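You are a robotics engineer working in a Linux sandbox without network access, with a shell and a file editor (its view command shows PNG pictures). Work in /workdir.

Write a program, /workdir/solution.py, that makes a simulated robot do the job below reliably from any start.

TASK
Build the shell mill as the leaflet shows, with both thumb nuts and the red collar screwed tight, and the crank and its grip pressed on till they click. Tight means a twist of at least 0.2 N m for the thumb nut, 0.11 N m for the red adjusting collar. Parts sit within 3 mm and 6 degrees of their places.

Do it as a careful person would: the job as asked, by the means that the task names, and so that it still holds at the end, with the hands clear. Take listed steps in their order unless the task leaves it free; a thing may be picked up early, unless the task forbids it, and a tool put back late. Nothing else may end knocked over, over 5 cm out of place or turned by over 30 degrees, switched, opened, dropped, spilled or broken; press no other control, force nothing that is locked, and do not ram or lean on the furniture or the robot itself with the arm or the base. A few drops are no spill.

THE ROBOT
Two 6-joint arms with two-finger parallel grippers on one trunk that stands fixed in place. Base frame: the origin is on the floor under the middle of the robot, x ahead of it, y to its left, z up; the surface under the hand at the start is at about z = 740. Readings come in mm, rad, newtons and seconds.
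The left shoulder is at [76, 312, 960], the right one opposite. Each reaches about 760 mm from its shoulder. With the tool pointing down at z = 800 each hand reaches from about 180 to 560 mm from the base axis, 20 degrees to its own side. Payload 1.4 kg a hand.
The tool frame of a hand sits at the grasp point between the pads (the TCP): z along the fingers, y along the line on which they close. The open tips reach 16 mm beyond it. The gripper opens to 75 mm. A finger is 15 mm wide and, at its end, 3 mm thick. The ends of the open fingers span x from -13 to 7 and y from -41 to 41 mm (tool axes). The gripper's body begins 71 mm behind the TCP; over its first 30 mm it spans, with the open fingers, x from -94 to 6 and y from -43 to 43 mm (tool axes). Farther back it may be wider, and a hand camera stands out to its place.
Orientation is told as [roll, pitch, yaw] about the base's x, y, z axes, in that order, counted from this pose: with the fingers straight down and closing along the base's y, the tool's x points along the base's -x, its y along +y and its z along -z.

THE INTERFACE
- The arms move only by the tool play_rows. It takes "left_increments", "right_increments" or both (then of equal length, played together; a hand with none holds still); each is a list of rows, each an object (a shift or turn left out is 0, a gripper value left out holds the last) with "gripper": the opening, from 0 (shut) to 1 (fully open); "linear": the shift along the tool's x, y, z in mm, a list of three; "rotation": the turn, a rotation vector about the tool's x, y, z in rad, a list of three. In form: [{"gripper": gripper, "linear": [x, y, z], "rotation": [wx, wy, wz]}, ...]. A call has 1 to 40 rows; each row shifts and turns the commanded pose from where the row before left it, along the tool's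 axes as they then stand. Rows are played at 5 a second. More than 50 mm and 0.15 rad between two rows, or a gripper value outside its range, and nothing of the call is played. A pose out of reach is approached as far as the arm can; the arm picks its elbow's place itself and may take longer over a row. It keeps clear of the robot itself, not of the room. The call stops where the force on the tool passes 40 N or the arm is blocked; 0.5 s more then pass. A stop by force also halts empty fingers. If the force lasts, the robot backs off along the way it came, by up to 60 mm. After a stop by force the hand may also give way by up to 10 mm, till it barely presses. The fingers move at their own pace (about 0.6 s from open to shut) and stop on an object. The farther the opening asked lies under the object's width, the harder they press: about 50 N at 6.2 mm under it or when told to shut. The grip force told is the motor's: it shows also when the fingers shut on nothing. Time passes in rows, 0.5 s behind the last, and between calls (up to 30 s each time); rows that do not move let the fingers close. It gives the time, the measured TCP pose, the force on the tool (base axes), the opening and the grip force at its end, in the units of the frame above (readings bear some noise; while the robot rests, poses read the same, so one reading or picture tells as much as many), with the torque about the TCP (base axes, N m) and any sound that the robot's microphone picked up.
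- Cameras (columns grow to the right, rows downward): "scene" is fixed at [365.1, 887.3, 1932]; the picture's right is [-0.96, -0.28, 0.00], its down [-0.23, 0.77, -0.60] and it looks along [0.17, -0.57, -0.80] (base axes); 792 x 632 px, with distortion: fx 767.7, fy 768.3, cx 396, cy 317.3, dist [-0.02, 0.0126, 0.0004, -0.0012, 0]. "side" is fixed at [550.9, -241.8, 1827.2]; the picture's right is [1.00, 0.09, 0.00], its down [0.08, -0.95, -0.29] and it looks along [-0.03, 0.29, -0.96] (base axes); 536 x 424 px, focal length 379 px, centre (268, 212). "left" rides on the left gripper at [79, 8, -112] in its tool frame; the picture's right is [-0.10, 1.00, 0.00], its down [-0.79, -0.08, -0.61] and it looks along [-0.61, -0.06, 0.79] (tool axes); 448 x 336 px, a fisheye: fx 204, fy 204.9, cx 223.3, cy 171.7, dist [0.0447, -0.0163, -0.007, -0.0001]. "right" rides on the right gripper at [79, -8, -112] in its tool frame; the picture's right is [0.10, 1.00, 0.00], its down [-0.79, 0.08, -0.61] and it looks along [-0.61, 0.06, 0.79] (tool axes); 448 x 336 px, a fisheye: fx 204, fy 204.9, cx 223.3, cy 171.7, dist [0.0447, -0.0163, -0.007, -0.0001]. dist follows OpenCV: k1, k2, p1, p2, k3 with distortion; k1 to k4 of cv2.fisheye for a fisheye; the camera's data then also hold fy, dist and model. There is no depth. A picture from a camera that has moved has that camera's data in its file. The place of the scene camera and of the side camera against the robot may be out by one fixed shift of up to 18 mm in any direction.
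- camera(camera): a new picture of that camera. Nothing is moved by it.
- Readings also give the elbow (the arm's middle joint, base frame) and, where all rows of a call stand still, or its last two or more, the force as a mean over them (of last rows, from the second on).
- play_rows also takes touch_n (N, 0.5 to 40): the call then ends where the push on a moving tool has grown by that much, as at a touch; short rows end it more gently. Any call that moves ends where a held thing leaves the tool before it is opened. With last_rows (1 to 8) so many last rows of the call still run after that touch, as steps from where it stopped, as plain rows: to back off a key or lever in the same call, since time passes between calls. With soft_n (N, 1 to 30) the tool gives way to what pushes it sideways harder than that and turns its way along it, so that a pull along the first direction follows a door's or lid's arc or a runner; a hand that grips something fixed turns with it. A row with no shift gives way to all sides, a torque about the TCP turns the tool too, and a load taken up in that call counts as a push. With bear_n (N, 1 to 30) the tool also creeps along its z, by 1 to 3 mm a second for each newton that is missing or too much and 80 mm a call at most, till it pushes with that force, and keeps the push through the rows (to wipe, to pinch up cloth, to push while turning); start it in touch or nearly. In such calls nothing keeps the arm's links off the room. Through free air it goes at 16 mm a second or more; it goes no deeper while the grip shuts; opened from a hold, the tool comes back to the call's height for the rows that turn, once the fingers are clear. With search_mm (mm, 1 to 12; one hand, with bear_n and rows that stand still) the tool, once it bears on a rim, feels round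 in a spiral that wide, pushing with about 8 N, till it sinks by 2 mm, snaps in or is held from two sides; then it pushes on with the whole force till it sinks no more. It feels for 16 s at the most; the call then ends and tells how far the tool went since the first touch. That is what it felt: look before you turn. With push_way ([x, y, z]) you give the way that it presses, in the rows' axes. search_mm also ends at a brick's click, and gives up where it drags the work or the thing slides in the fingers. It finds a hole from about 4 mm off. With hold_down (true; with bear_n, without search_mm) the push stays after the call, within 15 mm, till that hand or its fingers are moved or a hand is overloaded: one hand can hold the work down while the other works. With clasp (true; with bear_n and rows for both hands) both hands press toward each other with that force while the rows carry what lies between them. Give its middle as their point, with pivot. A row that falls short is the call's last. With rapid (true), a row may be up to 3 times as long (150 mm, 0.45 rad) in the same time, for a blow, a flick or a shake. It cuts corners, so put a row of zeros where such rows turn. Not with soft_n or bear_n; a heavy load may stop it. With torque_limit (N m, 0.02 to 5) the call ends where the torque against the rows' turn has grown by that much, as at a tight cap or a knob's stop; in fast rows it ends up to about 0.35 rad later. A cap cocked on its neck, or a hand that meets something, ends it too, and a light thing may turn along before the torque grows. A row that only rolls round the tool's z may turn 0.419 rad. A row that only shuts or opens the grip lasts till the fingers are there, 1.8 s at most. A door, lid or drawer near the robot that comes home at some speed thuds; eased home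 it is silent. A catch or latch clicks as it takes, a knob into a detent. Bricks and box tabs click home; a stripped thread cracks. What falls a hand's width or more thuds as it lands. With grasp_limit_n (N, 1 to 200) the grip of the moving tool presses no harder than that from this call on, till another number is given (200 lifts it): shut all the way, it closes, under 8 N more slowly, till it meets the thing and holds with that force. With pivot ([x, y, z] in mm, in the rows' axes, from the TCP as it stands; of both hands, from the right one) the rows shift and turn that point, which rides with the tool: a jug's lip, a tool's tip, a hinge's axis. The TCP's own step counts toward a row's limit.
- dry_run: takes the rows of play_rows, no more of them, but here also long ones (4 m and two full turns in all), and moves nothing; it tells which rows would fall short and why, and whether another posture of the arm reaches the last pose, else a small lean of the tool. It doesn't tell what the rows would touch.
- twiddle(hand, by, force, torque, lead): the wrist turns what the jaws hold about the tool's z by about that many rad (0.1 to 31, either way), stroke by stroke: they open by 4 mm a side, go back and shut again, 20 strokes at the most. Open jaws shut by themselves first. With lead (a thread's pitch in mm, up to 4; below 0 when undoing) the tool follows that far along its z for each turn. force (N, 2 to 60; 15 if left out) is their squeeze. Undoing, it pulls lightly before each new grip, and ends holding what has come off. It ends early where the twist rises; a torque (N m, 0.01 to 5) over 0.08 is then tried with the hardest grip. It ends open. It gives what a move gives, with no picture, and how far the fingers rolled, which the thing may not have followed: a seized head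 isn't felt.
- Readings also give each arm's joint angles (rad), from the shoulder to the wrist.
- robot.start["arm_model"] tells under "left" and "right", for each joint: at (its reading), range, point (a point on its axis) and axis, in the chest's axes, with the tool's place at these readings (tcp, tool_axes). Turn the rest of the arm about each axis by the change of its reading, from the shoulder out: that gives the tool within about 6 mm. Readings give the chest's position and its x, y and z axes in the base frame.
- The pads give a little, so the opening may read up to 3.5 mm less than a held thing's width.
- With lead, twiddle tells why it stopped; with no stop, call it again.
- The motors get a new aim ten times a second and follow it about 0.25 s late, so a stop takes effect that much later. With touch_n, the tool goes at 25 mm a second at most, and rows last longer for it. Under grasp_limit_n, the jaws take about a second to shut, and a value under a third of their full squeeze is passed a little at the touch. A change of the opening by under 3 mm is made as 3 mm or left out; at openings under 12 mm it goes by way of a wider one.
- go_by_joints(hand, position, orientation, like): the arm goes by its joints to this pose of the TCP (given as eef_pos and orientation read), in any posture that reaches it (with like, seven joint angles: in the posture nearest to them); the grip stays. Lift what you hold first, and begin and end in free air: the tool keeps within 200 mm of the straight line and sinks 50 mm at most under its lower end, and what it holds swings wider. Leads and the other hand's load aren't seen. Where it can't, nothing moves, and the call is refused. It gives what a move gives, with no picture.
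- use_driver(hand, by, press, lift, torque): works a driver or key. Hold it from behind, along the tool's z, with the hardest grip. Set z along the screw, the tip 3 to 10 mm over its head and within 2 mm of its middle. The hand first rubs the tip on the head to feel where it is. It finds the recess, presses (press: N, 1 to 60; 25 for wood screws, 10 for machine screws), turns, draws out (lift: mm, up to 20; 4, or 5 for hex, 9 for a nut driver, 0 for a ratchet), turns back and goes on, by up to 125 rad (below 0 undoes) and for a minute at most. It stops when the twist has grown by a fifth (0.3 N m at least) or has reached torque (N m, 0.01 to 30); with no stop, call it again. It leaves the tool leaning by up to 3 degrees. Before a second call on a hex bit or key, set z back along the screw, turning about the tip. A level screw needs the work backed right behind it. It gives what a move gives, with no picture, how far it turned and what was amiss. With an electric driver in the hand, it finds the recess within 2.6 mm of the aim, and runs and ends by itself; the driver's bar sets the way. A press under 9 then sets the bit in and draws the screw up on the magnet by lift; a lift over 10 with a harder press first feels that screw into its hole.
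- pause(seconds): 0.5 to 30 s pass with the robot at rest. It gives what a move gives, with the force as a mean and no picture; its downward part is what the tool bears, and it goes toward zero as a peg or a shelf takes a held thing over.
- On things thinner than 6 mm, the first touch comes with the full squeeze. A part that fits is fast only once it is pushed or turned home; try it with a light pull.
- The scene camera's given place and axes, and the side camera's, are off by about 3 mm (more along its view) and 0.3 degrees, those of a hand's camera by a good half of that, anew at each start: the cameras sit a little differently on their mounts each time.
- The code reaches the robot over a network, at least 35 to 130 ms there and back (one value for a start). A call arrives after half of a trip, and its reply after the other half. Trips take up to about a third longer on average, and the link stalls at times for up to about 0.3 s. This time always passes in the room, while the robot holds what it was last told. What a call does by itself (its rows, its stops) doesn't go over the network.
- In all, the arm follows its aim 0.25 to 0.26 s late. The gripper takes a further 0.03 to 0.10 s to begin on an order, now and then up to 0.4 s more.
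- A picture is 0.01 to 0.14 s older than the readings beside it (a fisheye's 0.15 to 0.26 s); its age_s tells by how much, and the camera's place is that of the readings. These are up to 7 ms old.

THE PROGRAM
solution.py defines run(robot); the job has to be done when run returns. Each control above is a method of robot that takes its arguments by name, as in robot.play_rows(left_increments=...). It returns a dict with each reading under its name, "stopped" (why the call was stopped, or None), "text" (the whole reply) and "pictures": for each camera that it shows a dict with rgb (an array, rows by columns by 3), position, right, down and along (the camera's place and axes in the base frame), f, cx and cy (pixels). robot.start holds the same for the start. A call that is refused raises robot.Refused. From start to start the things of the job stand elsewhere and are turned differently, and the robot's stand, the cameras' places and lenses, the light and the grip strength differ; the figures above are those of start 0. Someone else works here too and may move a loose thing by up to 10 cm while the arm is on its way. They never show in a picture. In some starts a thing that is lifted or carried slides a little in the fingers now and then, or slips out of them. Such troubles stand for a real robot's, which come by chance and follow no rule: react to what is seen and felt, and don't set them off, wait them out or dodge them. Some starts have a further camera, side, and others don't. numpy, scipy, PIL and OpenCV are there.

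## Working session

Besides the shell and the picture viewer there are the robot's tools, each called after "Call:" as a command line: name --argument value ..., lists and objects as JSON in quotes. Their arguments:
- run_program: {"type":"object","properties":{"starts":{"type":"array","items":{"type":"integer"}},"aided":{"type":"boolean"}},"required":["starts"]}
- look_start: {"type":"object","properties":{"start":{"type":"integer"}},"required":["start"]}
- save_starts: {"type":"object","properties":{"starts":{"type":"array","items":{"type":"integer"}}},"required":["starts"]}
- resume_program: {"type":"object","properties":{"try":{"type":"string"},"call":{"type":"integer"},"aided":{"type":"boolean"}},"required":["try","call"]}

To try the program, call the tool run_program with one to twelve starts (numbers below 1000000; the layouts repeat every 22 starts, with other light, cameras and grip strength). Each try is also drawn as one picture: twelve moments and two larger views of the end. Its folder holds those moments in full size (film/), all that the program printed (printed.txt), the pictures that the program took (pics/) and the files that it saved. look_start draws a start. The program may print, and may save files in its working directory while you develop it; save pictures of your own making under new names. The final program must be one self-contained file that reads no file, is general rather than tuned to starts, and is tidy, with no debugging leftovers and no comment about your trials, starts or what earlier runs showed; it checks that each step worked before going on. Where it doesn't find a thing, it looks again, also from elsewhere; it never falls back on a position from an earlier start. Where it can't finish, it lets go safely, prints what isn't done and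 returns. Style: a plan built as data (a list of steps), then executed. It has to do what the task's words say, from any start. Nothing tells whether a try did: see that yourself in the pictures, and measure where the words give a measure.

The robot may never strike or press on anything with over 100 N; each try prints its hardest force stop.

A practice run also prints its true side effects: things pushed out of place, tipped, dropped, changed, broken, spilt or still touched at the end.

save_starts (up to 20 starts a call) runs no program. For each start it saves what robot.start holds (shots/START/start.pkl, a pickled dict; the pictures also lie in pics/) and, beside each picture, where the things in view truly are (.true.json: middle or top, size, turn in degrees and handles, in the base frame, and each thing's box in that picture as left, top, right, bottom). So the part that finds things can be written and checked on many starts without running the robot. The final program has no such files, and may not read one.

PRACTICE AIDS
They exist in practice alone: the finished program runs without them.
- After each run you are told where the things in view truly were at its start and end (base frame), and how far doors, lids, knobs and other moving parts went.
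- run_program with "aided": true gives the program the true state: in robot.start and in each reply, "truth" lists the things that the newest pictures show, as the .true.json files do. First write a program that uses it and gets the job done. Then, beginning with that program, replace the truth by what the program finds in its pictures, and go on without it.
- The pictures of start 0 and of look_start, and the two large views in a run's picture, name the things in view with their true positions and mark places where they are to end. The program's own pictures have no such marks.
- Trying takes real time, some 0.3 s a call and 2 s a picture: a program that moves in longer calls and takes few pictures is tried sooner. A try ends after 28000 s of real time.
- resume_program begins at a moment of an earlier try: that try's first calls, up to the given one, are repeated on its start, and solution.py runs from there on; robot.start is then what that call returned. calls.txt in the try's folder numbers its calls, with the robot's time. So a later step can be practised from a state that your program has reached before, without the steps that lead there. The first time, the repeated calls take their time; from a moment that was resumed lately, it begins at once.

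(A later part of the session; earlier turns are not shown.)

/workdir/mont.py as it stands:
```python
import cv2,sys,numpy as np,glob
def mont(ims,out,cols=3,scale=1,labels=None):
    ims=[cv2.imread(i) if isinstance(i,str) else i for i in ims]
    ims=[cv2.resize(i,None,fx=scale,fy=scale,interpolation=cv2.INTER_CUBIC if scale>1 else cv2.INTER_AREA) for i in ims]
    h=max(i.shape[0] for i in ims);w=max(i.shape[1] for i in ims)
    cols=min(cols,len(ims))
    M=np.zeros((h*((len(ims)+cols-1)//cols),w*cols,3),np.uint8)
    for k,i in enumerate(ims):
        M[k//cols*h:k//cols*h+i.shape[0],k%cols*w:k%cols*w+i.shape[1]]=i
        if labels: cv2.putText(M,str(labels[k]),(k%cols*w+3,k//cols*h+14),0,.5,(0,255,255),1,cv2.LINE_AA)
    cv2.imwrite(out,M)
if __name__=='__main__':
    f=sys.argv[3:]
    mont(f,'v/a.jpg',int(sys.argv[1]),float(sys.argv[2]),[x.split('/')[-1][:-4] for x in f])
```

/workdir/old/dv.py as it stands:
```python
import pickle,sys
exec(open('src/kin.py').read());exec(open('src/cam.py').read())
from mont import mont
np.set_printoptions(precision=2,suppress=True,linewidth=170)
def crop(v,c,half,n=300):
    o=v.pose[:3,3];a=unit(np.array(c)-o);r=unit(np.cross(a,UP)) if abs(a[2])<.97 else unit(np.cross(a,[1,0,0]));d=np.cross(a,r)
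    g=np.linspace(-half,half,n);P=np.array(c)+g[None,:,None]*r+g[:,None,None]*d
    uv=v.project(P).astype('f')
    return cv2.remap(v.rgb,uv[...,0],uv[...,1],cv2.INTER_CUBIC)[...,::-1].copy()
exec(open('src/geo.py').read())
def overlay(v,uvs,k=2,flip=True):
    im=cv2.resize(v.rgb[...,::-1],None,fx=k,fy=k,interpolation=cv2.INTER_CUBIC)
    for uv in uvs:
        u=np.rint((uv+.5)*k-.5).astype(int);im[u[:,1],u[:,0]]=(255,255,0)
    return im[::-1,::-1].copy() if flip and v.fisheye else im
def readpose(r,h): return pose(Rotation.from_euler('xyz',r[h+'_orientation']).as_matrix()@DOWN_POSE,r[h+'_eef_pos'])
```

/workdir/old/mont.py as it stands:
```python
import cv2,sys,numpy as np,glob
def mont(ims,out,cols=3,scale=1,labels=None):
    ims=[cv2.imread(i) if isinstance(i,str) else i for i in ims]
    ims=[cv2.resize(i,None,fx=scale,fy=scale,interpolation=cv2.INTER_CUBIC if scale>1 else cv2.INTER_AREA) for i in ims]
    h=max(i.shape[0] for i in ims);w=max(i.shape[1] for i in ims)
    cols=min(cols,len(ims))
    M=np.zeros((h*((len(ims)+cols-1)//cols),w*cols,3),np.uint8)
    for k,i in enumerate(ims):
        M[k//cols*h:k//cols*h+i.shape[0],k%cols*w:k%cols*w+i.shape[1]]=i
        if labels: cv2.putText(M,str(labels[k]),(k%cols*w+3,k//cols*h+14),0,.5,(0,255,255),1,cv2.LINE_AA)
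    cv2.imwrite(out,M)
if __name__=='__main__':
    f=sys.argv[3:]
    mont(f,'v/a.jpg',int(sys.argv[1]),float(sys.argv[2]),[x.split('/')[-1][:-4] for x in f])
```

```bash
cd /workdir && cat src/job.py dev.py exp2.py go.sh mk.sh lg.sh sh.py off.py
```

```text
# ---------------------------------------------------------------- looking and handling

SURVEY = ((-165, 75), (-165, 230), (-165, 400), (20, 400), (20, 230), (105, 20))
SURE_FIND = 0.45


def lean_of(place):
    return math.acos(np.clip(place[2, 2], -1, 1)) / DEGREE


class Bench(World):
    """Moves the arms about the bench, finds the parts, picks them up and puts them down."""

    def travel(self, arm, goals):
        """Goes by a clear way to the first of the goals (joint angles) that has one."""
        for goal in goals:
            path = Space(self, arm).path(goal, 25.0 if arm.held else 40.0) if np.isfinite(goal).all() else None
            if path is not None:
                if not arm.follow(path):
                    raise Setback(f"the {arm.name} arm was stopped: {arm.reply['stopped']}")
                return
        raise Setback(f"the {arm.name} arm finds no clear way")

    def park(self, arm):
        if abs(arm.joints - arm.home).max() > 0.15:
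            self.travel(arm, [arm.home])

    def view(self, arm, points, cost, subject=None):
        """Looks at points from the best place that the arm's camera can get to."""
        self.park(self.other(arm))
        self.travel(arm, Space(self, arm).viewpoints(np.array(points), cost, subject)[:6])
        return self.look(arm.name, skip=[subject])

    def nearer_arm(self, point):
        return min(self.arms.values(), key=lambda arm: norm(point - SHOULDER[arm.name]))

    def get_bearings(self):
        """Finds the mill, and learns from a few looks at it how each arm differs from its readings."""
        fixed = [name for name in self.cameras if name not in self.arms]
        for name in (*fixed, *self.arms):
            fit, place = self.find_mill(self.snap(name))
            if fit > 0.5:
                break
        else:
            raise Setback("the mill's base isn't to be seen")
        self.mill.put(place)
        self.plank.put(place)
        for name, spot in HOLDERS.items():
            self.parts[name].put(place @ pose(position=spot), tilt=1.0, level=0.5, height=0.1)
        for arm in self.arms.values():
            arm.follow(Space(self, arm).line(arm.joints, arm.home, 40.0))
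        for name in fixed:
            self.look(name)
        for arm in self.arms.values():
            back = unit((SHOULDER[arm.name] - self.mill.middle) * [1, 1, 0])
            for swing, reach, rise in ((0.0, 250, 250), (-0.4, 170, 190), (0.35, 230, 120)):
                wish = yawed(swing * SIDE[arm.name]) @ back * reach + UP * rise
                view = self.view(arm, [self.mill.middle], lambda offsets: norm(offsets - wish) / 50, self.plank)
                self.lock(view, arm.fingers)
            arm.set_gap(0.0)

    def survey(self):
        """Views of the whole bench, taken from high enough to pass over anything on it."""
        views = []
        for arm in reversed(self.arms.values()):
            side = SIDE[arm.name]
            for x, y in SURVEY:
                point = apply(self.mill.pose, [x, side * y, 0])
                wish = unit((SHOULDER[arm.name] - point) * [1, 1, 0]) * 110 + UP * 250 if x < 100 else [-30, side * 200, 230]
                views.append(self.view(arm, [point], lambda offsets: norm(offsets - wish) / 50 + 10 * (offsets[:, 2] < 205)))
        return views

    def close_ups(self, body, count):
        """Near views of a part from directions that differ well."""
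        arm, views = self.nearer_arm(body.middle), []
        points = apply(body.pose, body.shape.skin[::1 + len(body.shape.skin) // 20])
        if arm.gap > 5:
            arm.set_gap(0.0)

        def cost(offsets):
            alike = sum(np.exp(4 * (unit(offsets) @ unit(view.pose[:3, 3] - body.middle) - 1)) for view in views)
            return abs(norm(offsets) - 100 - 1.5 * body.shape.radius) / 50 + 3 * alike - unit(offsets)[:, 2]

        for _ in range(count):
            views.append(self.view(arm, points, cost, body))
        return views

    def find_parts(self, bodies, views):
        """Finds parts in views, and looks closer at those that are unclear or don't stand upright."""
        studied = {}
        for _ in range(4):
            for body in bodies:
                body.put(None)
            Finder(self, views).find(bodies)
            print("found", *(f"{b.name}:{b.score:.2f}" + (f"(t{lean_of(b.pose):.0f})" if b.known and lean_of(b.pose) > 2 else "") for b in bodies))  #DEV
            bodies = [body for body in bodies if not body.known or body.score < SURE_FIND or lean_of(body.pose) > 8]
            fresh = [body for body in bodies if body.known and norm(body.middle - studied.get(body, np.inf)) > 25]
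            if not fresh:
                break
            for body in sorted(fresh, key=lambda body: -body.middle[1]):
                studied[body] = body.middle
                views = views + self.close_ups(body, 3)

    def take_stock(self):
        views = self.survey()
        self.leaflet = Finder(self, views).leaflet()
        self.find_parts([body for body in self.parts.values() if not body.known], views)

    def confirm(self, body):
        """Makes sure by a near view where a loose part lies."""
        view, = self.close_ups(body, 1)
        body.doubt(level=1.0, yaw=2.0)
        sight = self.lock(view, [body]).get(body)
        print("  confirm", body.name, sight and round(sight.support, 2))  #DEV

    def halts(self, body, rests, keep_clear=()):
        """Stops on free spots of the board."""
        shape, spots = body.shape, []
        others = np.vstack([apply(thing.pose, thing.shape.skin) for thing in self.things if thing is not body] + list(keep_clear))
        grid = apply(self.mill.pose, lattice(BOARD[0] + shape.radius + 4, BOARD[1] - shape.radius - 4, 10).reshape(-1, 3))
        tree = KDTree(others[:, :2])
        merit = np.minimum(tree.query(grid[:, :2])[0] - shape.radius, 70) - 0.02 * norm(grid - body.middle)
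        while len(spots) < 12 and merit.max() > -30:
            spots.append(grid[merit.argmax()])
            merit[norm(grid - spots[-1]) < 70] = -np.inf
        stops = []
        for spot, rest in itertools.product(spots, rests):
            repeats = body.kind.repeats if abs(rest[2, 2]) > 0.99 else 1
            for yaw in np.radians(np.arange(0, 360 / repeats, 30) if repeats else [0]):
                place = pose(yawed(yaw) @ rest, spot) @ pose(position=-shape.middle)
                skin = apply(place, shape.skin)
                if tree.query(skin[::3, :2])[0].min() > 10:
                    stops.append(Stop(shifted(place, UP * (spot[2] - skin[:, 2].min())), UP * 30, cost=lean_of(place) / 180))
        return stops

    def take(self, move, body):
        """Picks a part up."""
        arm = move.arm
        self.park(self.other(arm))
        arm.set_gap(move.bite.width + SPARE_GAP)
        tips = apply(body.pose @ move.grasp, FINGER_RIM)[:, 2].min()
        over = min(apply(body.pose, body.shape.skin)[:, 2].max() - tips, 90) + 12
        self.travel(arm, [arm.joints_at(shifted(body.pose @ move.grasp, UP * over))])
        self.look(arm.name)
        arm.glide(shifted(body.pose @ move.grasp, UP * 8))
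        self.look(arm.name)
        for _ in range(3):
            arm.glide(body.pose @ move.grasp, pace=3.0)
            miss = (inverse(body.pose @ move.grasp) @ arm.tool)[:3, 3]
            print("  grasp miss", arm.tool[:3, :3] @ miss)  #DEV
            if norm(miss[::2]) < 1.3:
                break
        arm.set_gap(0.0, grasp_limit_n=200)
        print("  gap", arm.gap, move.bite.width, arm.reply[arm.name + "_finger_force"])  #DEV
        if not -4.5 < arm.gap - move.bite.width < 2:
            raise Setback(f"the jaws didn't close on the {body.name} as planned")
        self.note_hold(arm, body, move)
        arm.glide(shifted(arm.tool, UP * 32))
        self.track(arm, [self.look(arm.name)])

    def note_hold(self, arm, body, move):
        """The shut jaws have centred the part and turned it square to themselves."""
        body.hand_to(arm)
        arm.hold(body)
        self.belief.loosen(body.slot, np.array([0.05, 0.012, 0.05 * (len(move.bite.headings) < 3) + 0.01, 0.4, 3.0, 0.4]))
        point, across = apply(body.local, move.bite.point), (body.local @ move.grasp)[:3, 1]
        link = np.hstack([spin(np.eye(3), apply(body.local, body.pivot), point), slide(np.eye(3))])
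        axes = np.eye(3)[::2] if len(move.bite.headings) < 3 else unit(np.cross(body.local[:3, 2], [0, 1, 0]))[None]
        misses = [-point[1], *axes @ np.cross(across, [0, 1, 0])]
        self.belief.measure(self.belief.widen(body.slot, np.vstack([link[4], axes @ link[:3]])), misses, [0.3] + [0.01] * len(axes))

    def track(self, arm, views):
        """Finds how the held part sits in the jaws, also if it has slid."""
        body = arm.held
        for shift, angle in ((0.5, 0.015), (5.0, 0.17)):
            before = body.local
            self.belief.loosen(body.slot, np.array([angle / 5, angle, angle / 5, shift, shift / 10, shift]))
            supports = [sights[body].support for view in views if body in (sights := self.lock(view, [body]))]
            slid = norm(apply(body.local, body.pivot) - apply(before, body.pivot))
            swing = norm(turn_vector(inverse(before) @ body.local))
            print("  track", np.array(supports), f"slid {slid:.1f} {swing / DEGREE:.1f}")  #DEV
            if min(supports, default=0) > 0.25 and slid < 1.5 and swing < 0.03:
                break

    def let_go(self, arm, way):
        """Opens the jaws and draws the hand away."""
        body = arm.held
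        body.hand_to(None)
        arm.set_gap(arm.gap + SPARE_GAP)
        arm.hold(None)
        arm.glide(shifted(arm.tool, way))

    def put_down(self, arm, place):
        body = arm.held
        self.travel(arm, [arm.joints_at(shifted(place, UP * 20) @ inverse(body.local))])
        self.track(arm, [self.look(arm.name)])
        arm.glide(shifted(place, UP * 5) @ inverse(body.local))
        arm.glide(shifted(place, -UP) @ inverse(body.local), pace=2.0, free=False)
        self.let_go(arm, UP * 35)
        body.put(place, level=2.5, yaw=5.0, tilt=0.3 + lean_of(place) / 30, height=0.3)
        self.look(arm.name)

    def fetch(self, body, goals):
        """Takes a part in a hold that suits one of the goals, putting it down on the way if need be."""
        for _ in range(5):
            self.confirm(body)
            rests = [rest for rest in body.kind.rests if rest[2, 2] > body.pose[2, 2] - 0.25]
            move = Router(self, body).first_move(Stop(body.pose, UP * 35), goals, lambda: self.halts(body, rests))
            self.take(move, body)
            if move.last:
                return move
            self.put_down(move.arm, move.place)
        raise Setback(f"the {body.name} can't be turned the right way")


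class Fitter(Bench):
    """Fits parts to the mill with one hand while the other hand's camera watches from the side."""

    def post_watcher(self, arm, places):
        """Brings the other hand's camera to where it shows the held part in all these poses, from the side."""
        body, watcher = arm.held, self.other(arm)
        if watcher.gap > 5:
            watcher.set_gap(0.0)
        ahead = unit((body.middle - arm.camera[:3, 3]) * [1, 1, 0])
        points = apply(places, body.shape.skin[::1 + len(body.shape.skin) // 10]).reshape(-1, 3)
        space = Space(self, watcher, other_joints=[arm.joints, *arm.joints_at(places @ inverse(body.local))])
        self.travel(watcher, space.viewpoints(points, lambda offsets: norm(offsets) / 90 + 3 * (
            unit(offsets * [1, 1, 0]) @ ahead) ** 2 + 2 * abs(unit(offsets)[:, 2] - 0.45))[:6])

    def observe(self, arm):
        self.track(arm, [self.look(name) for name in self.arms])

    def steer(self, arm, place, **options):
        return arm.glide(place @ inverse(arm.held.local), **options)

    def gate_pose(self, gate, seat):
        guide, point = gate
        return pose(seat[:3, :3], apply({"base": self.mill, **self.parts}[guide].pose, point))

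    def sink(self, arm, place, pace, forces=(3.0, 5.0)):
        """Lowers the held part to a pose; where it sticks, bears down on it and toward its line. Tells if it got there."""
        body = arm.held
        for force in (*forces, None):
            self.steer(arm, place, pace=pace, free=False)
            miss = body.pose[:3, 3] - place[:3, 3]
            print("  sink", miss, turn_vector(body.pose @ inverse(place)) / DEGREE)  #DEV
            if miss[2] < 3.0 or force is None:
                return miss[2] < 3.0
            joints = arm.joints_at(shifted(place, UP * (miss[2] - 2)) @ inverse(body.local))
            push = -force * (UP + 0.4 * miss * [1, 1, 0] / max(norm(miss[:2]), 1.5))
            arm.follow(np.tile(joints, (6, 1)), np.outer([0.4, 0.8, 1, 1, 0.6, 0.3], push))
            print("  bore", body.pose[:3, 3] - place[:3, 3])  #DEV

    def pass_gate(self, arm, gate, seat, depth):
        body = arm.held
        for _ in range(4):
            if body.pose[2, 3] < self.gate_pose(gate, seat)[2, 3] + 9:
                self.steer(arm, shifted(self.gate_pose(gate, seat), UP * 15), free=False)
            self.steer(arm, shifted(self.gate_pose(gate, seat), UP * 5), pace=3.0)
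            self.observe(arm)
            print("  gate miss", body.pose[:3, 3] - self.gate_pose(gate, seat)[:3, 3], turn_vector(body.pose @ inverse(seat)) / DEGREE)  #DEV
            if self.sink(arm, shifted(self.gate_pose(gate, seat), -UP * depth - 0.4 * unit(arm.tool[:3, 2] * [1, 1, 0])), 2.0):
                return
        raise Setback(f"the {body.name} doesn't go on")

    def lower(self, body, seat, gates, slack):
        seat = self.mill.pose @ pose(position=seat)
        way = UP * (self.gate_pose(gates[0], seat)[2, 3] + 20 - seat[2, 3])
        move = self.fetch(body, [Stop(seat, way, slack)])
        arm, seat = move.arm, move.place
        self.travel(arm, [arm.joints_at(shifted(seat, way) @ inverse(body.local))])
        self.post_watcher(arm, shifted(seat, np.array([way - 12 * UP, way - 20 * UP, UP * move.short])))
        self.observe(arm)
        for gate in gates:
            self.pass_gate(arm, gate, seat, min(8.0, self.gate_pose(gate, seat)[2, 3] - seat[2, 3]))
        self.sink(arm, shifted(seat, UP * move.short), 5.0)
        print("  lowered", (inverse(self.mill.pose) @ body.pose)[:3, 3], "short", move.short)  #DEV
        self.observe(arm)
        self.let_go(arm, -25 * arm.tool[:3, 2] + 5 * UP)
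        body.put(seat, level=1.0, height=3.0, yaw=4.0, tilt=1.5)
        body.fitted = True
        for part in self.parts.values():
            if part.fitted:
                part.doubt(level=0.4, tilt=1.2, yaw=2.0)
        sights = [self.look(name).sights.get(body) for name in self.arms]
        print("  seated", (inverse(self.mill.pose) @ body.pose)[:3, 3], turn_vector(body.pose @ inverse(seat)) / DEGREE, [s and round(s.support, 2) for s in sights])  #DEV
        self.park(self.other(arm))
import pickle,builtins,traceback
np.set_printoptions(precision=2,suppress=True,linewidth=200,legacy='1.25')
LOG=open('log.txt','w');NC=[0];PICS=[];NP=[0]
def print(*a): builtins.print(f'[{NC[0]}]',*a,file=LOG,flush=True)
def crop(v,c,half,n=300,pts=()):
    c=np.array(c);o=v.pose[:3,3];a=unit(c-o);r=unit(np.cross(a,UP)) if abs(a[2])<.97 else unit(np.cross(a,[1,0,0]));d=np.cross(a,r)
    g=np.linspace(-half,half,n);P=c+g[None,:,None]*r+g[:,None,None]*d
    uv=v.project(P).astype('f');im=cv2.remap(v.rgb,uv[...,0],uv[...,1],cv2.INTER_CUBIC)[...,::-1].copy()
    for P in pts:
        Q=(P-o)/((P-o)@a)[:,None]*np.linalg.norm(c-o)
        for u in (np.c_[Q@r,Q@d]/half+1)/2*(n-1):
            if abs(u).max()<5000: cv2.circle(im,tuple(int(x*8) for x in u),4,(255,255,0),-1,cv2.LINE_AA,3)
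    return im
class Rb:
    def __init__(s,r): s.r=r;s.start=r.start;s.Refused=r.Refused
    def __getattr__(s,n):
        def f(**k):
            o=getattr(s.r,n)(**k);NC[0]+=1
            if o.get('stopped'): print('STOPPED',o['stopped'])
            for l in o['text'].split('\n'):
                if any(w in l.lower() for w in('sound','heard','click','thud','crack')): print('SOUND',l)
            return o
        return f
FOCUS=[None];TRACE=[];REC=[]
_snap=World.snap
def flush(w):
    while PICS:
        v,n,mot=PICS.pop(0)
        if v.name in SIDE and np.allclose(mot,w.arms[v.name].motors): v.pose=w.cameras[v.name].camera
        REC.append(dict(call=n,name=v.name,pose=v.pose,things={b.name:b.pose for b in w.things},focus=FOCUS[0],tools={h:(a.tool,a.gap) for h,a in w.arms.items()}))
def snap(w,name):
    v=_snap(w,name);PICS.append((v,NC[0],w.arms[name].motors.copy() if name in SIDE else 0));return v
World.snap=snap
WW=[None];_play=Arm.play
def play(a,*x,**k): flush(WW[0]);return _play(a,*x,**k)
Arm.play=play
def hp(t): return f"h{math.atan2(-t[0,1],t[1,1])/DEGREE:.0f} p{math.atan2(-t[2,0],-t[2,2])/DEGREE:.0f}"
_fm=Router.first_move
def fm(s,*a,**k):
    t=time.process_time();m=_fm(s,*a,**k);print('  move',m.arm.name,m.bite.point,'from',apply(inverse(s.world.mill.pose),s.body.middle).round(),hp(s.body.pose@m.grasp),'to',(inverse(s.world.mill.pose)@m.place)[:3,3].round(),hp(m.place@m.grasp),'short',m.short,'cpu %.1f'%(time.process_time()-t));return m
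Router.first_move=fm
def checkpoint(w,tag):
    flush(w);nm=lambda b:b and b.name
    S=dict(call=NC[0],cov=w.belief.cov,world={k:v for k,v in vars(w).items() if k not in('robot','belief','arms','cameras','mill','plank','parts')},
      bodies=[{k:(nm(v) if k=='holder' else v) for k,v in vars(b).items() if k not in('belief','kind','shape')} for b in w.belief.members if isinstance(b,Body)],
      arms={h:{k:(nm(v) if k=='held' else (v.values,v.belief.cov) if k=='lag' else v) for k,v in vars(a).items() if k not in('robot','belief','lens','fingers','error','reply','bite')} for h,a in w.arms.items()},cams=list(w.cameras),pics=PIC0[0])
    pickle.dump(S,open(f'ck_{tag.replace(" ","_")}.pkl','wb'));print('CHECKPOINT',tag,'t',max(a.reply['t'] for a in w.arms.values()),'cpu %.0f'%time.process_time())
PIC0=[None]
def begin(robot,cls,names,ck=None):
    rb=Rb(robot)
    if ck:
        S=pickle.load(open(ck,'rb'));rb.start={**robot.start,'pictures':S['pics']};NC[0]=S['call']
        if 'left_eef_pos' not in rb.start: rb.start={**rb.pause(seconds=.5),'pictures':S['pics']}
    PIC0[0]={k:{**p,'rgb':np.zeros(p['rgb'].shape[:2]+(0,),'u1')} for k,p in rb.start['pictures'].items()}
    w=WW[0]=cls(rb,names)
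    if ck:
        w.belief.cov=S['cov'];vars(w).update(S['world'])
        for b,d in zip([b for b in w.belief.members if isinstance(b,Body)],S['bodies']): vars(b).update(d);b.holder=d['holder'] and w.arms[d['holder']]
        for h,a in w.arms.items():
            d=dict(S['arms'][h]);a.values[:]=d.pop('values');a.lag.values,a.lag.belief.cov=d.pop('lag');vars(a).update(d);a.held=d['held'] and w.parts[d['held']];a.refresh()
    return w
def finish():
    flush(WW[0]);pickle.dump(REC,open('rec.pkl','wb'));pickle.dump(TRACE,open('trace.pkl','wb'))
NAMES=[k for k in KINDS if k!='nut']+['left nut','right nut']
SP=("spindle",(0,0,146))
STEPS=[('foot',(0,0,58),[('base',(0,0,68))],6),('spindle',(0,0,61),[('foot',(0,0,20))],3),('sweeper',(0,0,81),[SP],50),('cone',(0,0,93),[SP],50),('worm',(0,0,117),[SP],50),
('housing',(0,0,68),[('base',(0,0,188))],50),('ring',(0,0,92),[('housing',(0,0,32))],50),('hopper',(0,0,118),[('base',(0,0,159))],10),('guard',(0,0,142),[SP],30),('bridge',(0,0,158),[SP,('base',(0,0,188))],10),('top',(0,0,164),[SP,('bridge',(0,0,20))],6)]
def run(robot):
    w=begin(robot,Fitter,NAMES,CK)
    try:
        if not CK: w.get_bearings();w.take_stock()
        for n,seat,gates,slack in STEPS:
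            if w.parts[n].fitted: continue
            checkpoint(w,n);FOCUS[0]=n;w.lower(w.parts[n],seat,gates,slack)
        checkpoint(w,'end')
    except Exception: print(traceback.format_exc())
    finish()
#!/bin/sh
# go.sh exp.py [run tag]: dev build, optionally resuming from a checkpoint
cd /workdir
if [ -n "$2" ]; then d=$(ls -d runs/$2*|tail -1); echo "CK='/workdir/$d/ck_$3.pkl'" > /tmp/ck.py; python3 -c "import pickle;print('$d call',pickle.load(open('$d/ck_$3.pkl','rb'))['call'])"; else echo "CK=None" > /tmp/ck.py; fi
./mk.sh dev.py /tmp/ck.py $1
#!/bin/sh
# mk.sh [dev file]: build solution.py
cd /workdir; : > solution.py
for m in head kin geo parts cam belief arm sight find plan job; do [ -f src/$m.py ] && cat src/$m.py >> solution.py; done
for f in "$@"; do cat $f >> solution.py; done
python3 -c "compile(open('solution.py').read(),'s','exec')"
cd /workdir; date +%T; cat $(ls -d runs/$1*|tail -1)/log.txt
# sh.py run calls(a-b,c) [half] [n] [overlay] [focus]
from dv import *
import json
def rundir(r): return sorted(glob.glob(f'runs/{r}*'))[-1]
def views(r):
    d=rundir(r);R=pickle.load(open(d+'/rec.pkl','rb'));F=[f for f in sorted(glob.glob(d+'/pics/*.png'),key=lambda f:int(os.path.basename(f).split('_')[0])) if not os.path.basename(f).startswith('000')]
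    return list(zip(R,F[len(F)-len(R):]))
def getv(rec,f):
    J=json.load(open(f[:-3]+'json'));J['rgb']=cv2.imread(f)[...,::-1];v=View(rec['name'],J);v.pose=rec['pose']
    v.hands=[x for t,g in rec['tools'].values() for x in[(PALM.shape,t)]+[(FINGER.shape,t@pose(np.diag([1,s,1]),[0,s*g/2,0])) for s in(-1,1)]];return v
def shape(n): return MILL.shape if n=='base' else KINDS[n.split()[-1]].shape
if __name__=='__main__':
    a=sys.argv[1:]+[None]*5;half=float(a[2] or 35);n=int(a[3] or 220);ov=int(a[4] or 1);ims=[];lb=[]
    rg=[[int(x) for x in p.split('-')] for p in a[1].split(',')]
    for rec,f in views(a[0]):
        if not any(r[0]<=rec['call']<=r[-1] for r in rg): continue
        v=getv(rec,f);T=rec['things'];fo=a[5] or rec['focus']
        if half==0: ims.append(v.rgb[::-1,::-1,::-1].copy());lb.append(f"{rec['call']}{rec['name'][0]}");continue
        c=apply(T[fo],shape(fo).middle) if fo in T else apply(T['base'],eval(fo))
        for o in ([0,1] if ov==2 else [ov]):
            pts=[Sight(v,shape(k),p,v.hands+[(shape(j),q) for j,q in T.items() if j!=k]).points for k,p in T.items() if norm(apply(p,shape(k).middle)-c)<150] if o else []
            ims.append(crop(v,c,half,n,pts));lb.append(f"{rec['call']}{rec['name'][0]}")
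    if os.path.exists('v/a.jpg'): os.remove('v/a.jpg')
    mont(ims,'v/a.jpg',1800//ims[0].shape[1],1,lb)
from dv import *
import builtins
_d=open('dev.py').read().replace("LOG=open('log.txt','w')","LOG=sys.stdout")
exec(compile(_d,'dev.py','exec'))
class Fake:
    Refused=Exception
    start=pickle.load(open('shots/0/start.pkl','rb'))
def rundir(r): return sorted(glob.glob(f'runs/{r}*'))[-1]
def world(r,tag,cls=None):
    S=pickle.load(open(f'{rundir(r)}/ck_{tag}.pkl','rb'));names=[b['name'] for b in S['bodies']];names=names[names.index('board')+1:]
    return begin(Fake(),cls or Fitter,names,f'{rundir(r)}/ck_{tag}.pkl')
```

View /workdir/v/leaf.png

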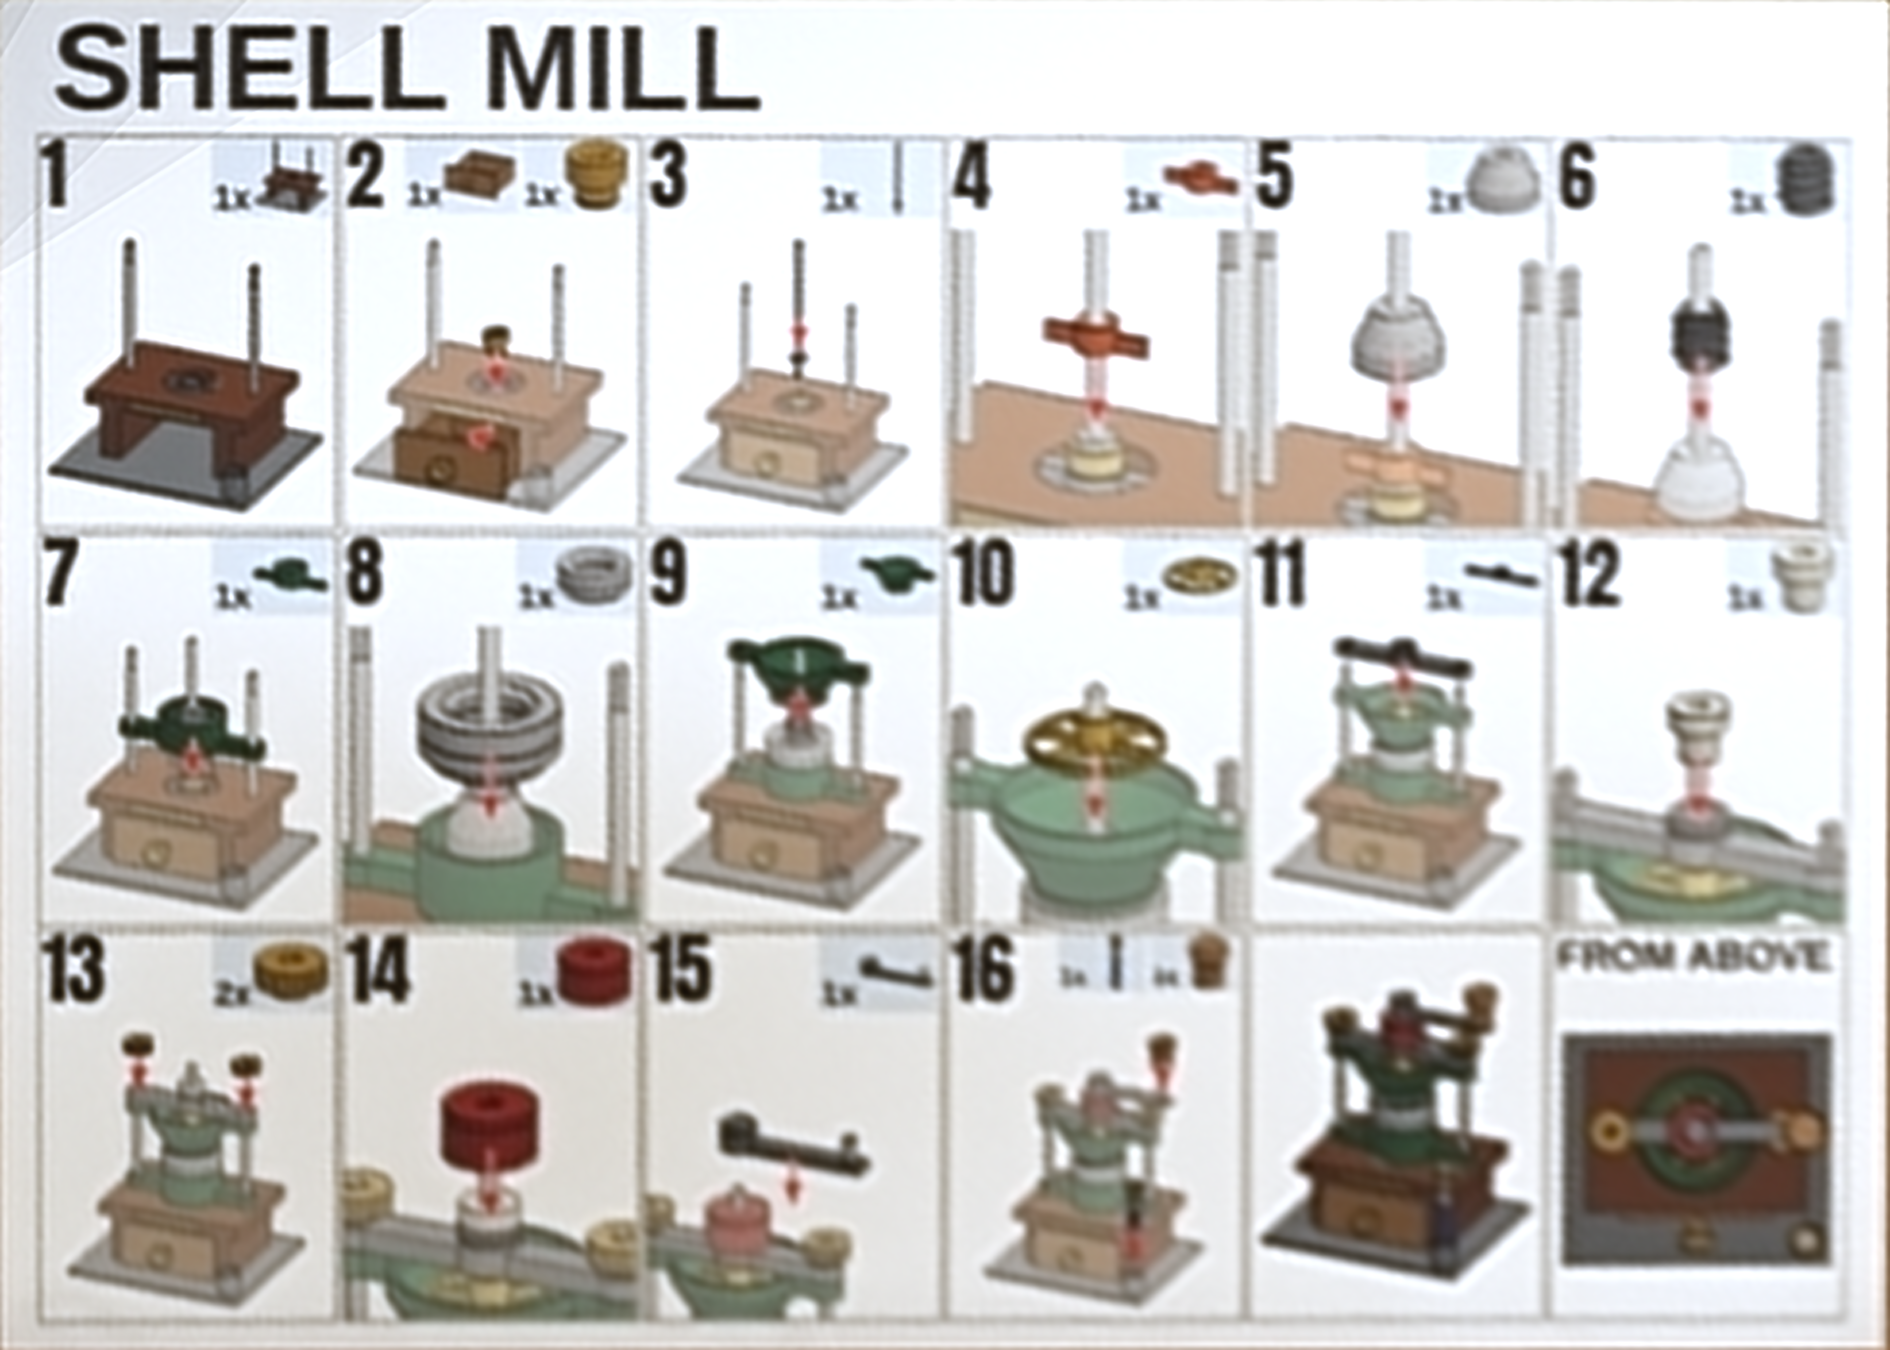

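```bash
cd /workdir && ./lg.sh 018 | sed -n '20,200p' | cut -c1-150; cat dv.py
```

```text
[72]   gate miss [ 2.49 -2.06  9.92] [-0.3  -0.39 -0.17]
[73]   sink [ 2.76 -0.82  8.22] [-0.33 -0.88  0.2 ]
[74]   bore [ 2.13 -0.65  8.14]
[75]   sink [ 0.16 -0.34  0.81] [-0.22 -0.29 -0.05]
[76]   sink [-0.06  0.2  -2.98] [-0.19 -0.3  -0.05]
[76]   lowered [-0.06  0.2  61.02] short 6.0
[78]   track [0.46 0.08] slid 0.1 0.3
[78]   track [0.55 0.12] slid 2.4 0.2
[82]   seated [-0.25  0.06 57.53] [ 0.42  1.03 -0.  ] [0.54, 0.53]
[83] CHECKPOINT spindle t 136.3 cpu 24
[86]   confirm spindle 0.77
[86]   route spindle cost 4.0 n 1 checked 2
[86]   move left (0, 0, 82) from [ 27. 145.  73.] h-10 p50 to [ 0.  0. 61.] h-20 p50 short 0.0 cpu 0.7
[92]   grasp miss [-0.6  -0.23 -1.34]
[93]   grasp miss [ 1.82 -0.05  1.03]
[94]   grasp miss [-0.65 -0.42 -1.18]
[95]   gap 7.0 8 50.5
[97]   track [0.71] slid 0.2 0.3
[101]   track [0.61 0.63] slid 0.4 0.1
[104]   track [0.6 0.6] slid 0.1 0.3
[104]   gate miss [-1.51  0.66  3.4 ] [0.04 0.   0.03]
[105]   sink [ 0.8  -0.09  1.19] [-0.1  -0.38  0.14]
[106]   sink [ 1.33 -0.9   1.3 ] [-0.32 -0.41 -0.18]
[106]   lowered [ 1.33 -0.9  62.3 ] short 0.0
[108]   track [0.56 0.62] slid 0.3 0.2
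[112]   seated [ 1.25 -1.1  58.8 ] [1.55 2.96 0.08] [0.65, 0.29]
[113] CHECKPOINT sweeper t 175.1 cpu 26
[116]   confirm sweeper 0.78
[116]   route sweeper cost 10.4 n 1 checked 2
[116]   move right (0, 0, 8.5) from [-213. -199.    6.] h39 p55 to [ 0.  0. 81.] h-0 p55 short 6.0 cpu 0.5
[122]   grasp miss [-2.54 -1.72 -1.65]
[123]   grasp miss [ 0.56 -0.3  -0.94]
[124]   gap 42.7 44 49.7
[126]   track [0.4] slid 0.2 0.4
[131]   track [0.36 0.71] slid 1.3 0.6
[134]   track [0.42 0.61] slid 0.2 0.2
[134]   gate miss [-1.4  -0.29  4.1 ] [-0.48  0.85 -0.21]
[135]   sink [ 4.06  3.64 13.72] [ 1.24 -1.42 -0.16]
[136]   bore [-1.19 -1.01 12.13]
[137]   sink [ 0.09 -0.03  3.27] [ 0.23 -0.18 -0.17]
[138]   bore [ -9.4   -4.42 -28.3 ]
[139]   sink [2.22 2.87 4.02] [ 0.8  -0.56  0.03]
[143]   track [0.46 0.62] slid 0.1 0.2
[143]   gate miss [-0.04 -1.24  3.01] [-0.42  0.33  0.04]
[144]   sink [0.2  0.47 2.89] [ 0.34 -0.08 -0.06]
[145]   sink [ 6.36  3.09 10.85] [ 1.12 -1.55 -0.55]
[146]   bore [ 3.85 -0.78 10.37]
[147]   sink [5.93 2.02 7.87] [ 1.01 -1.31 -0.55]
[148]   bore [ 0.47 -5.08  3.14]
[149]   sink [ 1.64 -4.17  1.06] [-0.35  0.09 -0.54]
[149]   lowered [ 1.64 -4.17 88.06] short 6.0
[151]   track [0.11 0.64] slid 0.3 0.3
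[151]   track [0.67] slid 4.2 0.3
[155]   seated [ 0.  0. 81.] [0. 0. 0.] [0.16, 0.12]
[156] CHECKPOINT cone t 243.8 cpu 29
[159]   confirm cone 0.59
[159]   route cone cost 5.1 n 1 checked 2
[159]   move left (0, 0, 8.3) from [-103.  223.   12.] h-4 p55 to [ 0.  0. 93.] h0 p55 short 0.0 cpu 0.8
[165]   grasp miss [-1.42  0.2  -1.44]
[166]   grasp miss [ 0.37  0.25 -0.94]
[167]   gap 35.0 36 50.4
[169]   track [0.68] slid 0.6 0.1
[174]   track [0.76 0.4 ] slid 0.2 0.3
[177]   track [0.74 0.51] slid 0.3 0.2
[177]   gate miss [-0.52  0.47  4.25] [ 0.19 -0.    0.03]
[178]   sink [-0.92  0.33  0.43] [ 0.09 -0.01 -0.06]
[179]   sink [-0.18  0.48 -0.67] [ 0.22  0.07 -0.08]
[179]   lowered [-0.18  0.48 92.33] short 0.0
[181]   track [0.68 0.37] slid 0.1 0.0
[185]   seated [ 0.  0. 93.] [0. 0. 0.] [0.1, 0.09]
[186] CHECKPOINT worm t 292.7 cpu 31
[189]   confirm worm 0.49
[189]   route worm cost 4.3 n 1 checked 2
[189]   move left (0, 0, 11) from [-209. -297.   13.] h-60 p50 to [  0.   0. 117.] h-20 p50 short 0.0 cpu 0.7
[196]   grasp miss [ 1.84 -3.44  3.64]
[197]   grasp miss [-0.79  0.34 -0.14]
[198]   gap 22.4 23 49.6
[200]   track [0.38] slid 1.4 1.0
[204]   track [0.39 0.37] slid 0.7 0.8
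[207]   track [0.38 0.34] slid 0.3 0.7
[207]   gate miss [0.54 1.43 4.66] [ 0.28  0.1  -0.55]
[208]   sink [ 8.47 -2.65 13.66] [-0.85 -2.5  -0.3 ]
[209]   bore [-1.3  -0.33 13.23]
[210]   sink [ 5.47 -3.42 13.15] [-0.86 -1.92 -0.01]
[211]   bore [-0.69  0.31 12.4 ]
[212]   sink [ 5.42 -2.96 13.  ] [-0.79 -1.8  -0.16]
[216]   track [0.4  0.39] slid 0.1 0.9
[216]   gate miss [ 1.03 -0.67  5.88] [ 0.16  0.06 -1.05]
[217]   sink [ 9.14 -3.77 13.78] [-1.14 -2.81 -0.32]
[218]   bore [-0.9   0.36 13.23]
[219]   sink [ 6.32 -3.65 13.17] [-1.03 -2.1  -0.13]
[220]   bore [-0.28  0.22 12.68]
[221]   sink [ 6.64 -3.55 13.15] [-1.07 -2.24 -0.05]
[225]   track [0.38 0.32] slid 0.1 0.7
[225]   gate miss [ 0.03 -0.75  4.35] [-0.06 -0.05 -0.8 ]
[226]   sink [ 7.17 -2.95 13.38] [-0.9  -2.27 -0.33]
[227]   bore [-0.67 -0.63 13.22]
[228]   sink [ 6.76 -3.91 13.41] [-1.07 -2.36 -0.1 ]
[229]   bore [-0.25  0.02 12.58]
[230]   sink [ 6.72 -3.52 13.12] [-1.01 -2.18 -0.11]
[234]   track [0.39 0.27] slid 0.1 0.6
[234]   gate miss [-0.23  0.03  4.31] [ 0.05 -0.08 -0.73]
[235]   sink [ 6.   -2.25 13.48] [-0.81 -2.1  -0.4 ]
[236]   bore [ 0.09 -0.69 13.09]
[237]   sink [ 8.04 -4.44 13.16] [-1.24 -2.65 -0.12]
[238]   bore [-1.16  0.47 12.77]
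[239]   sink [ 7.47 -4.26 13.18] [-1.22 -2.45 -0.12]
[239] Traceback (most recent call last):
  File "solution.py", line 2024, in run
    checkpoint(w,n);FOCUS[0]=n;w.lower(w.parts[n],seat,gates,slack)
                               ~~~~~~~^^^^^^^^^^^^^^^^^^^^^^^^^^^^^
  File "solution.py", line 1937, in lower
    self.pass_gate(arm, gate, seat, min(8.0, self.gate_pose(gate, seat)[2, 3] - seat[2, 3]))
    ~~~~~~~~~~~~~~^^^^^^^^^^^^^^^^^^^^^^^^^^^^^^^^^^^^^^^^^^^^^^^^^^^^^^^^^^^^^^^^^^^^^^^^^^
  File "solution.py", line 1926, in pass_gate
    raise Setback(f"the {body.name} doesn't go on")
<run_path>.Setback: the worm doesn't go on

import pickle,sys,os,glob
for _m in 'head kin geo parts cam belief arm sight find plan job'.split():
    if os.path.exists(f'src/{_m}.py'): exec(compile(open(f'src/{_m}.py').read(),f'src/{_m}.py','exec'))
from mont import mont
np.set_printoptions(precision=2,suppress=True,linewidth=170)
def crop(v,c,half,n=300,pts=()):
    c=np.array(c);o=v.pose[:3,3];a=unit(c-o);r=unit(np.cross(a,UP)) if abs(a[2])<.97 else unit(np.cross(a,[1,0,0]));d=np.cross(a,r)
    g=np.linspace(-half,half,n);P=c+g[None,:,None]*r+g[:,None,None]*d
    uv=v.project(P).astype('f');im=cv2.remap(v.rgb,uv[...,0],uv[...,1],cv2.INTER_CUBIC)[...,::-1].copy()
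    for P in pts:
        Q=(P-o)/((P-o)@a)[:,None]*np.linalg.norm(c-o)
        for u in (np.c_[Q@r,Q@d]/half+1)/2*(n-1):
            if abs(u).max()<5000: cv2.circle(im,tuple(int(x*8) for x in u),6,(255,255,0),-1,cv2.LINE_AA,3)
    return im
def overlay(v,uvs,k=2,flip=True):
    im=cv2.resize(v.rgb[...,::-1],None,fx=k,fy=k,interpolation=cv2.INTER_CUBIC)
    for uv in uvs:
        u=np.rint((uv+.5)*k-.5).astype(int);im[u[:,1],u[:,0]]=(255,255,0)
    return im[::-1,::-1].copy() if flip and v.fisheye else im
```

```bash
cd /workdir && python3 sh.py 018 106-113,124-135,200-215 30 295 1 "(0,0,205)"
```

```text
(no output)
```

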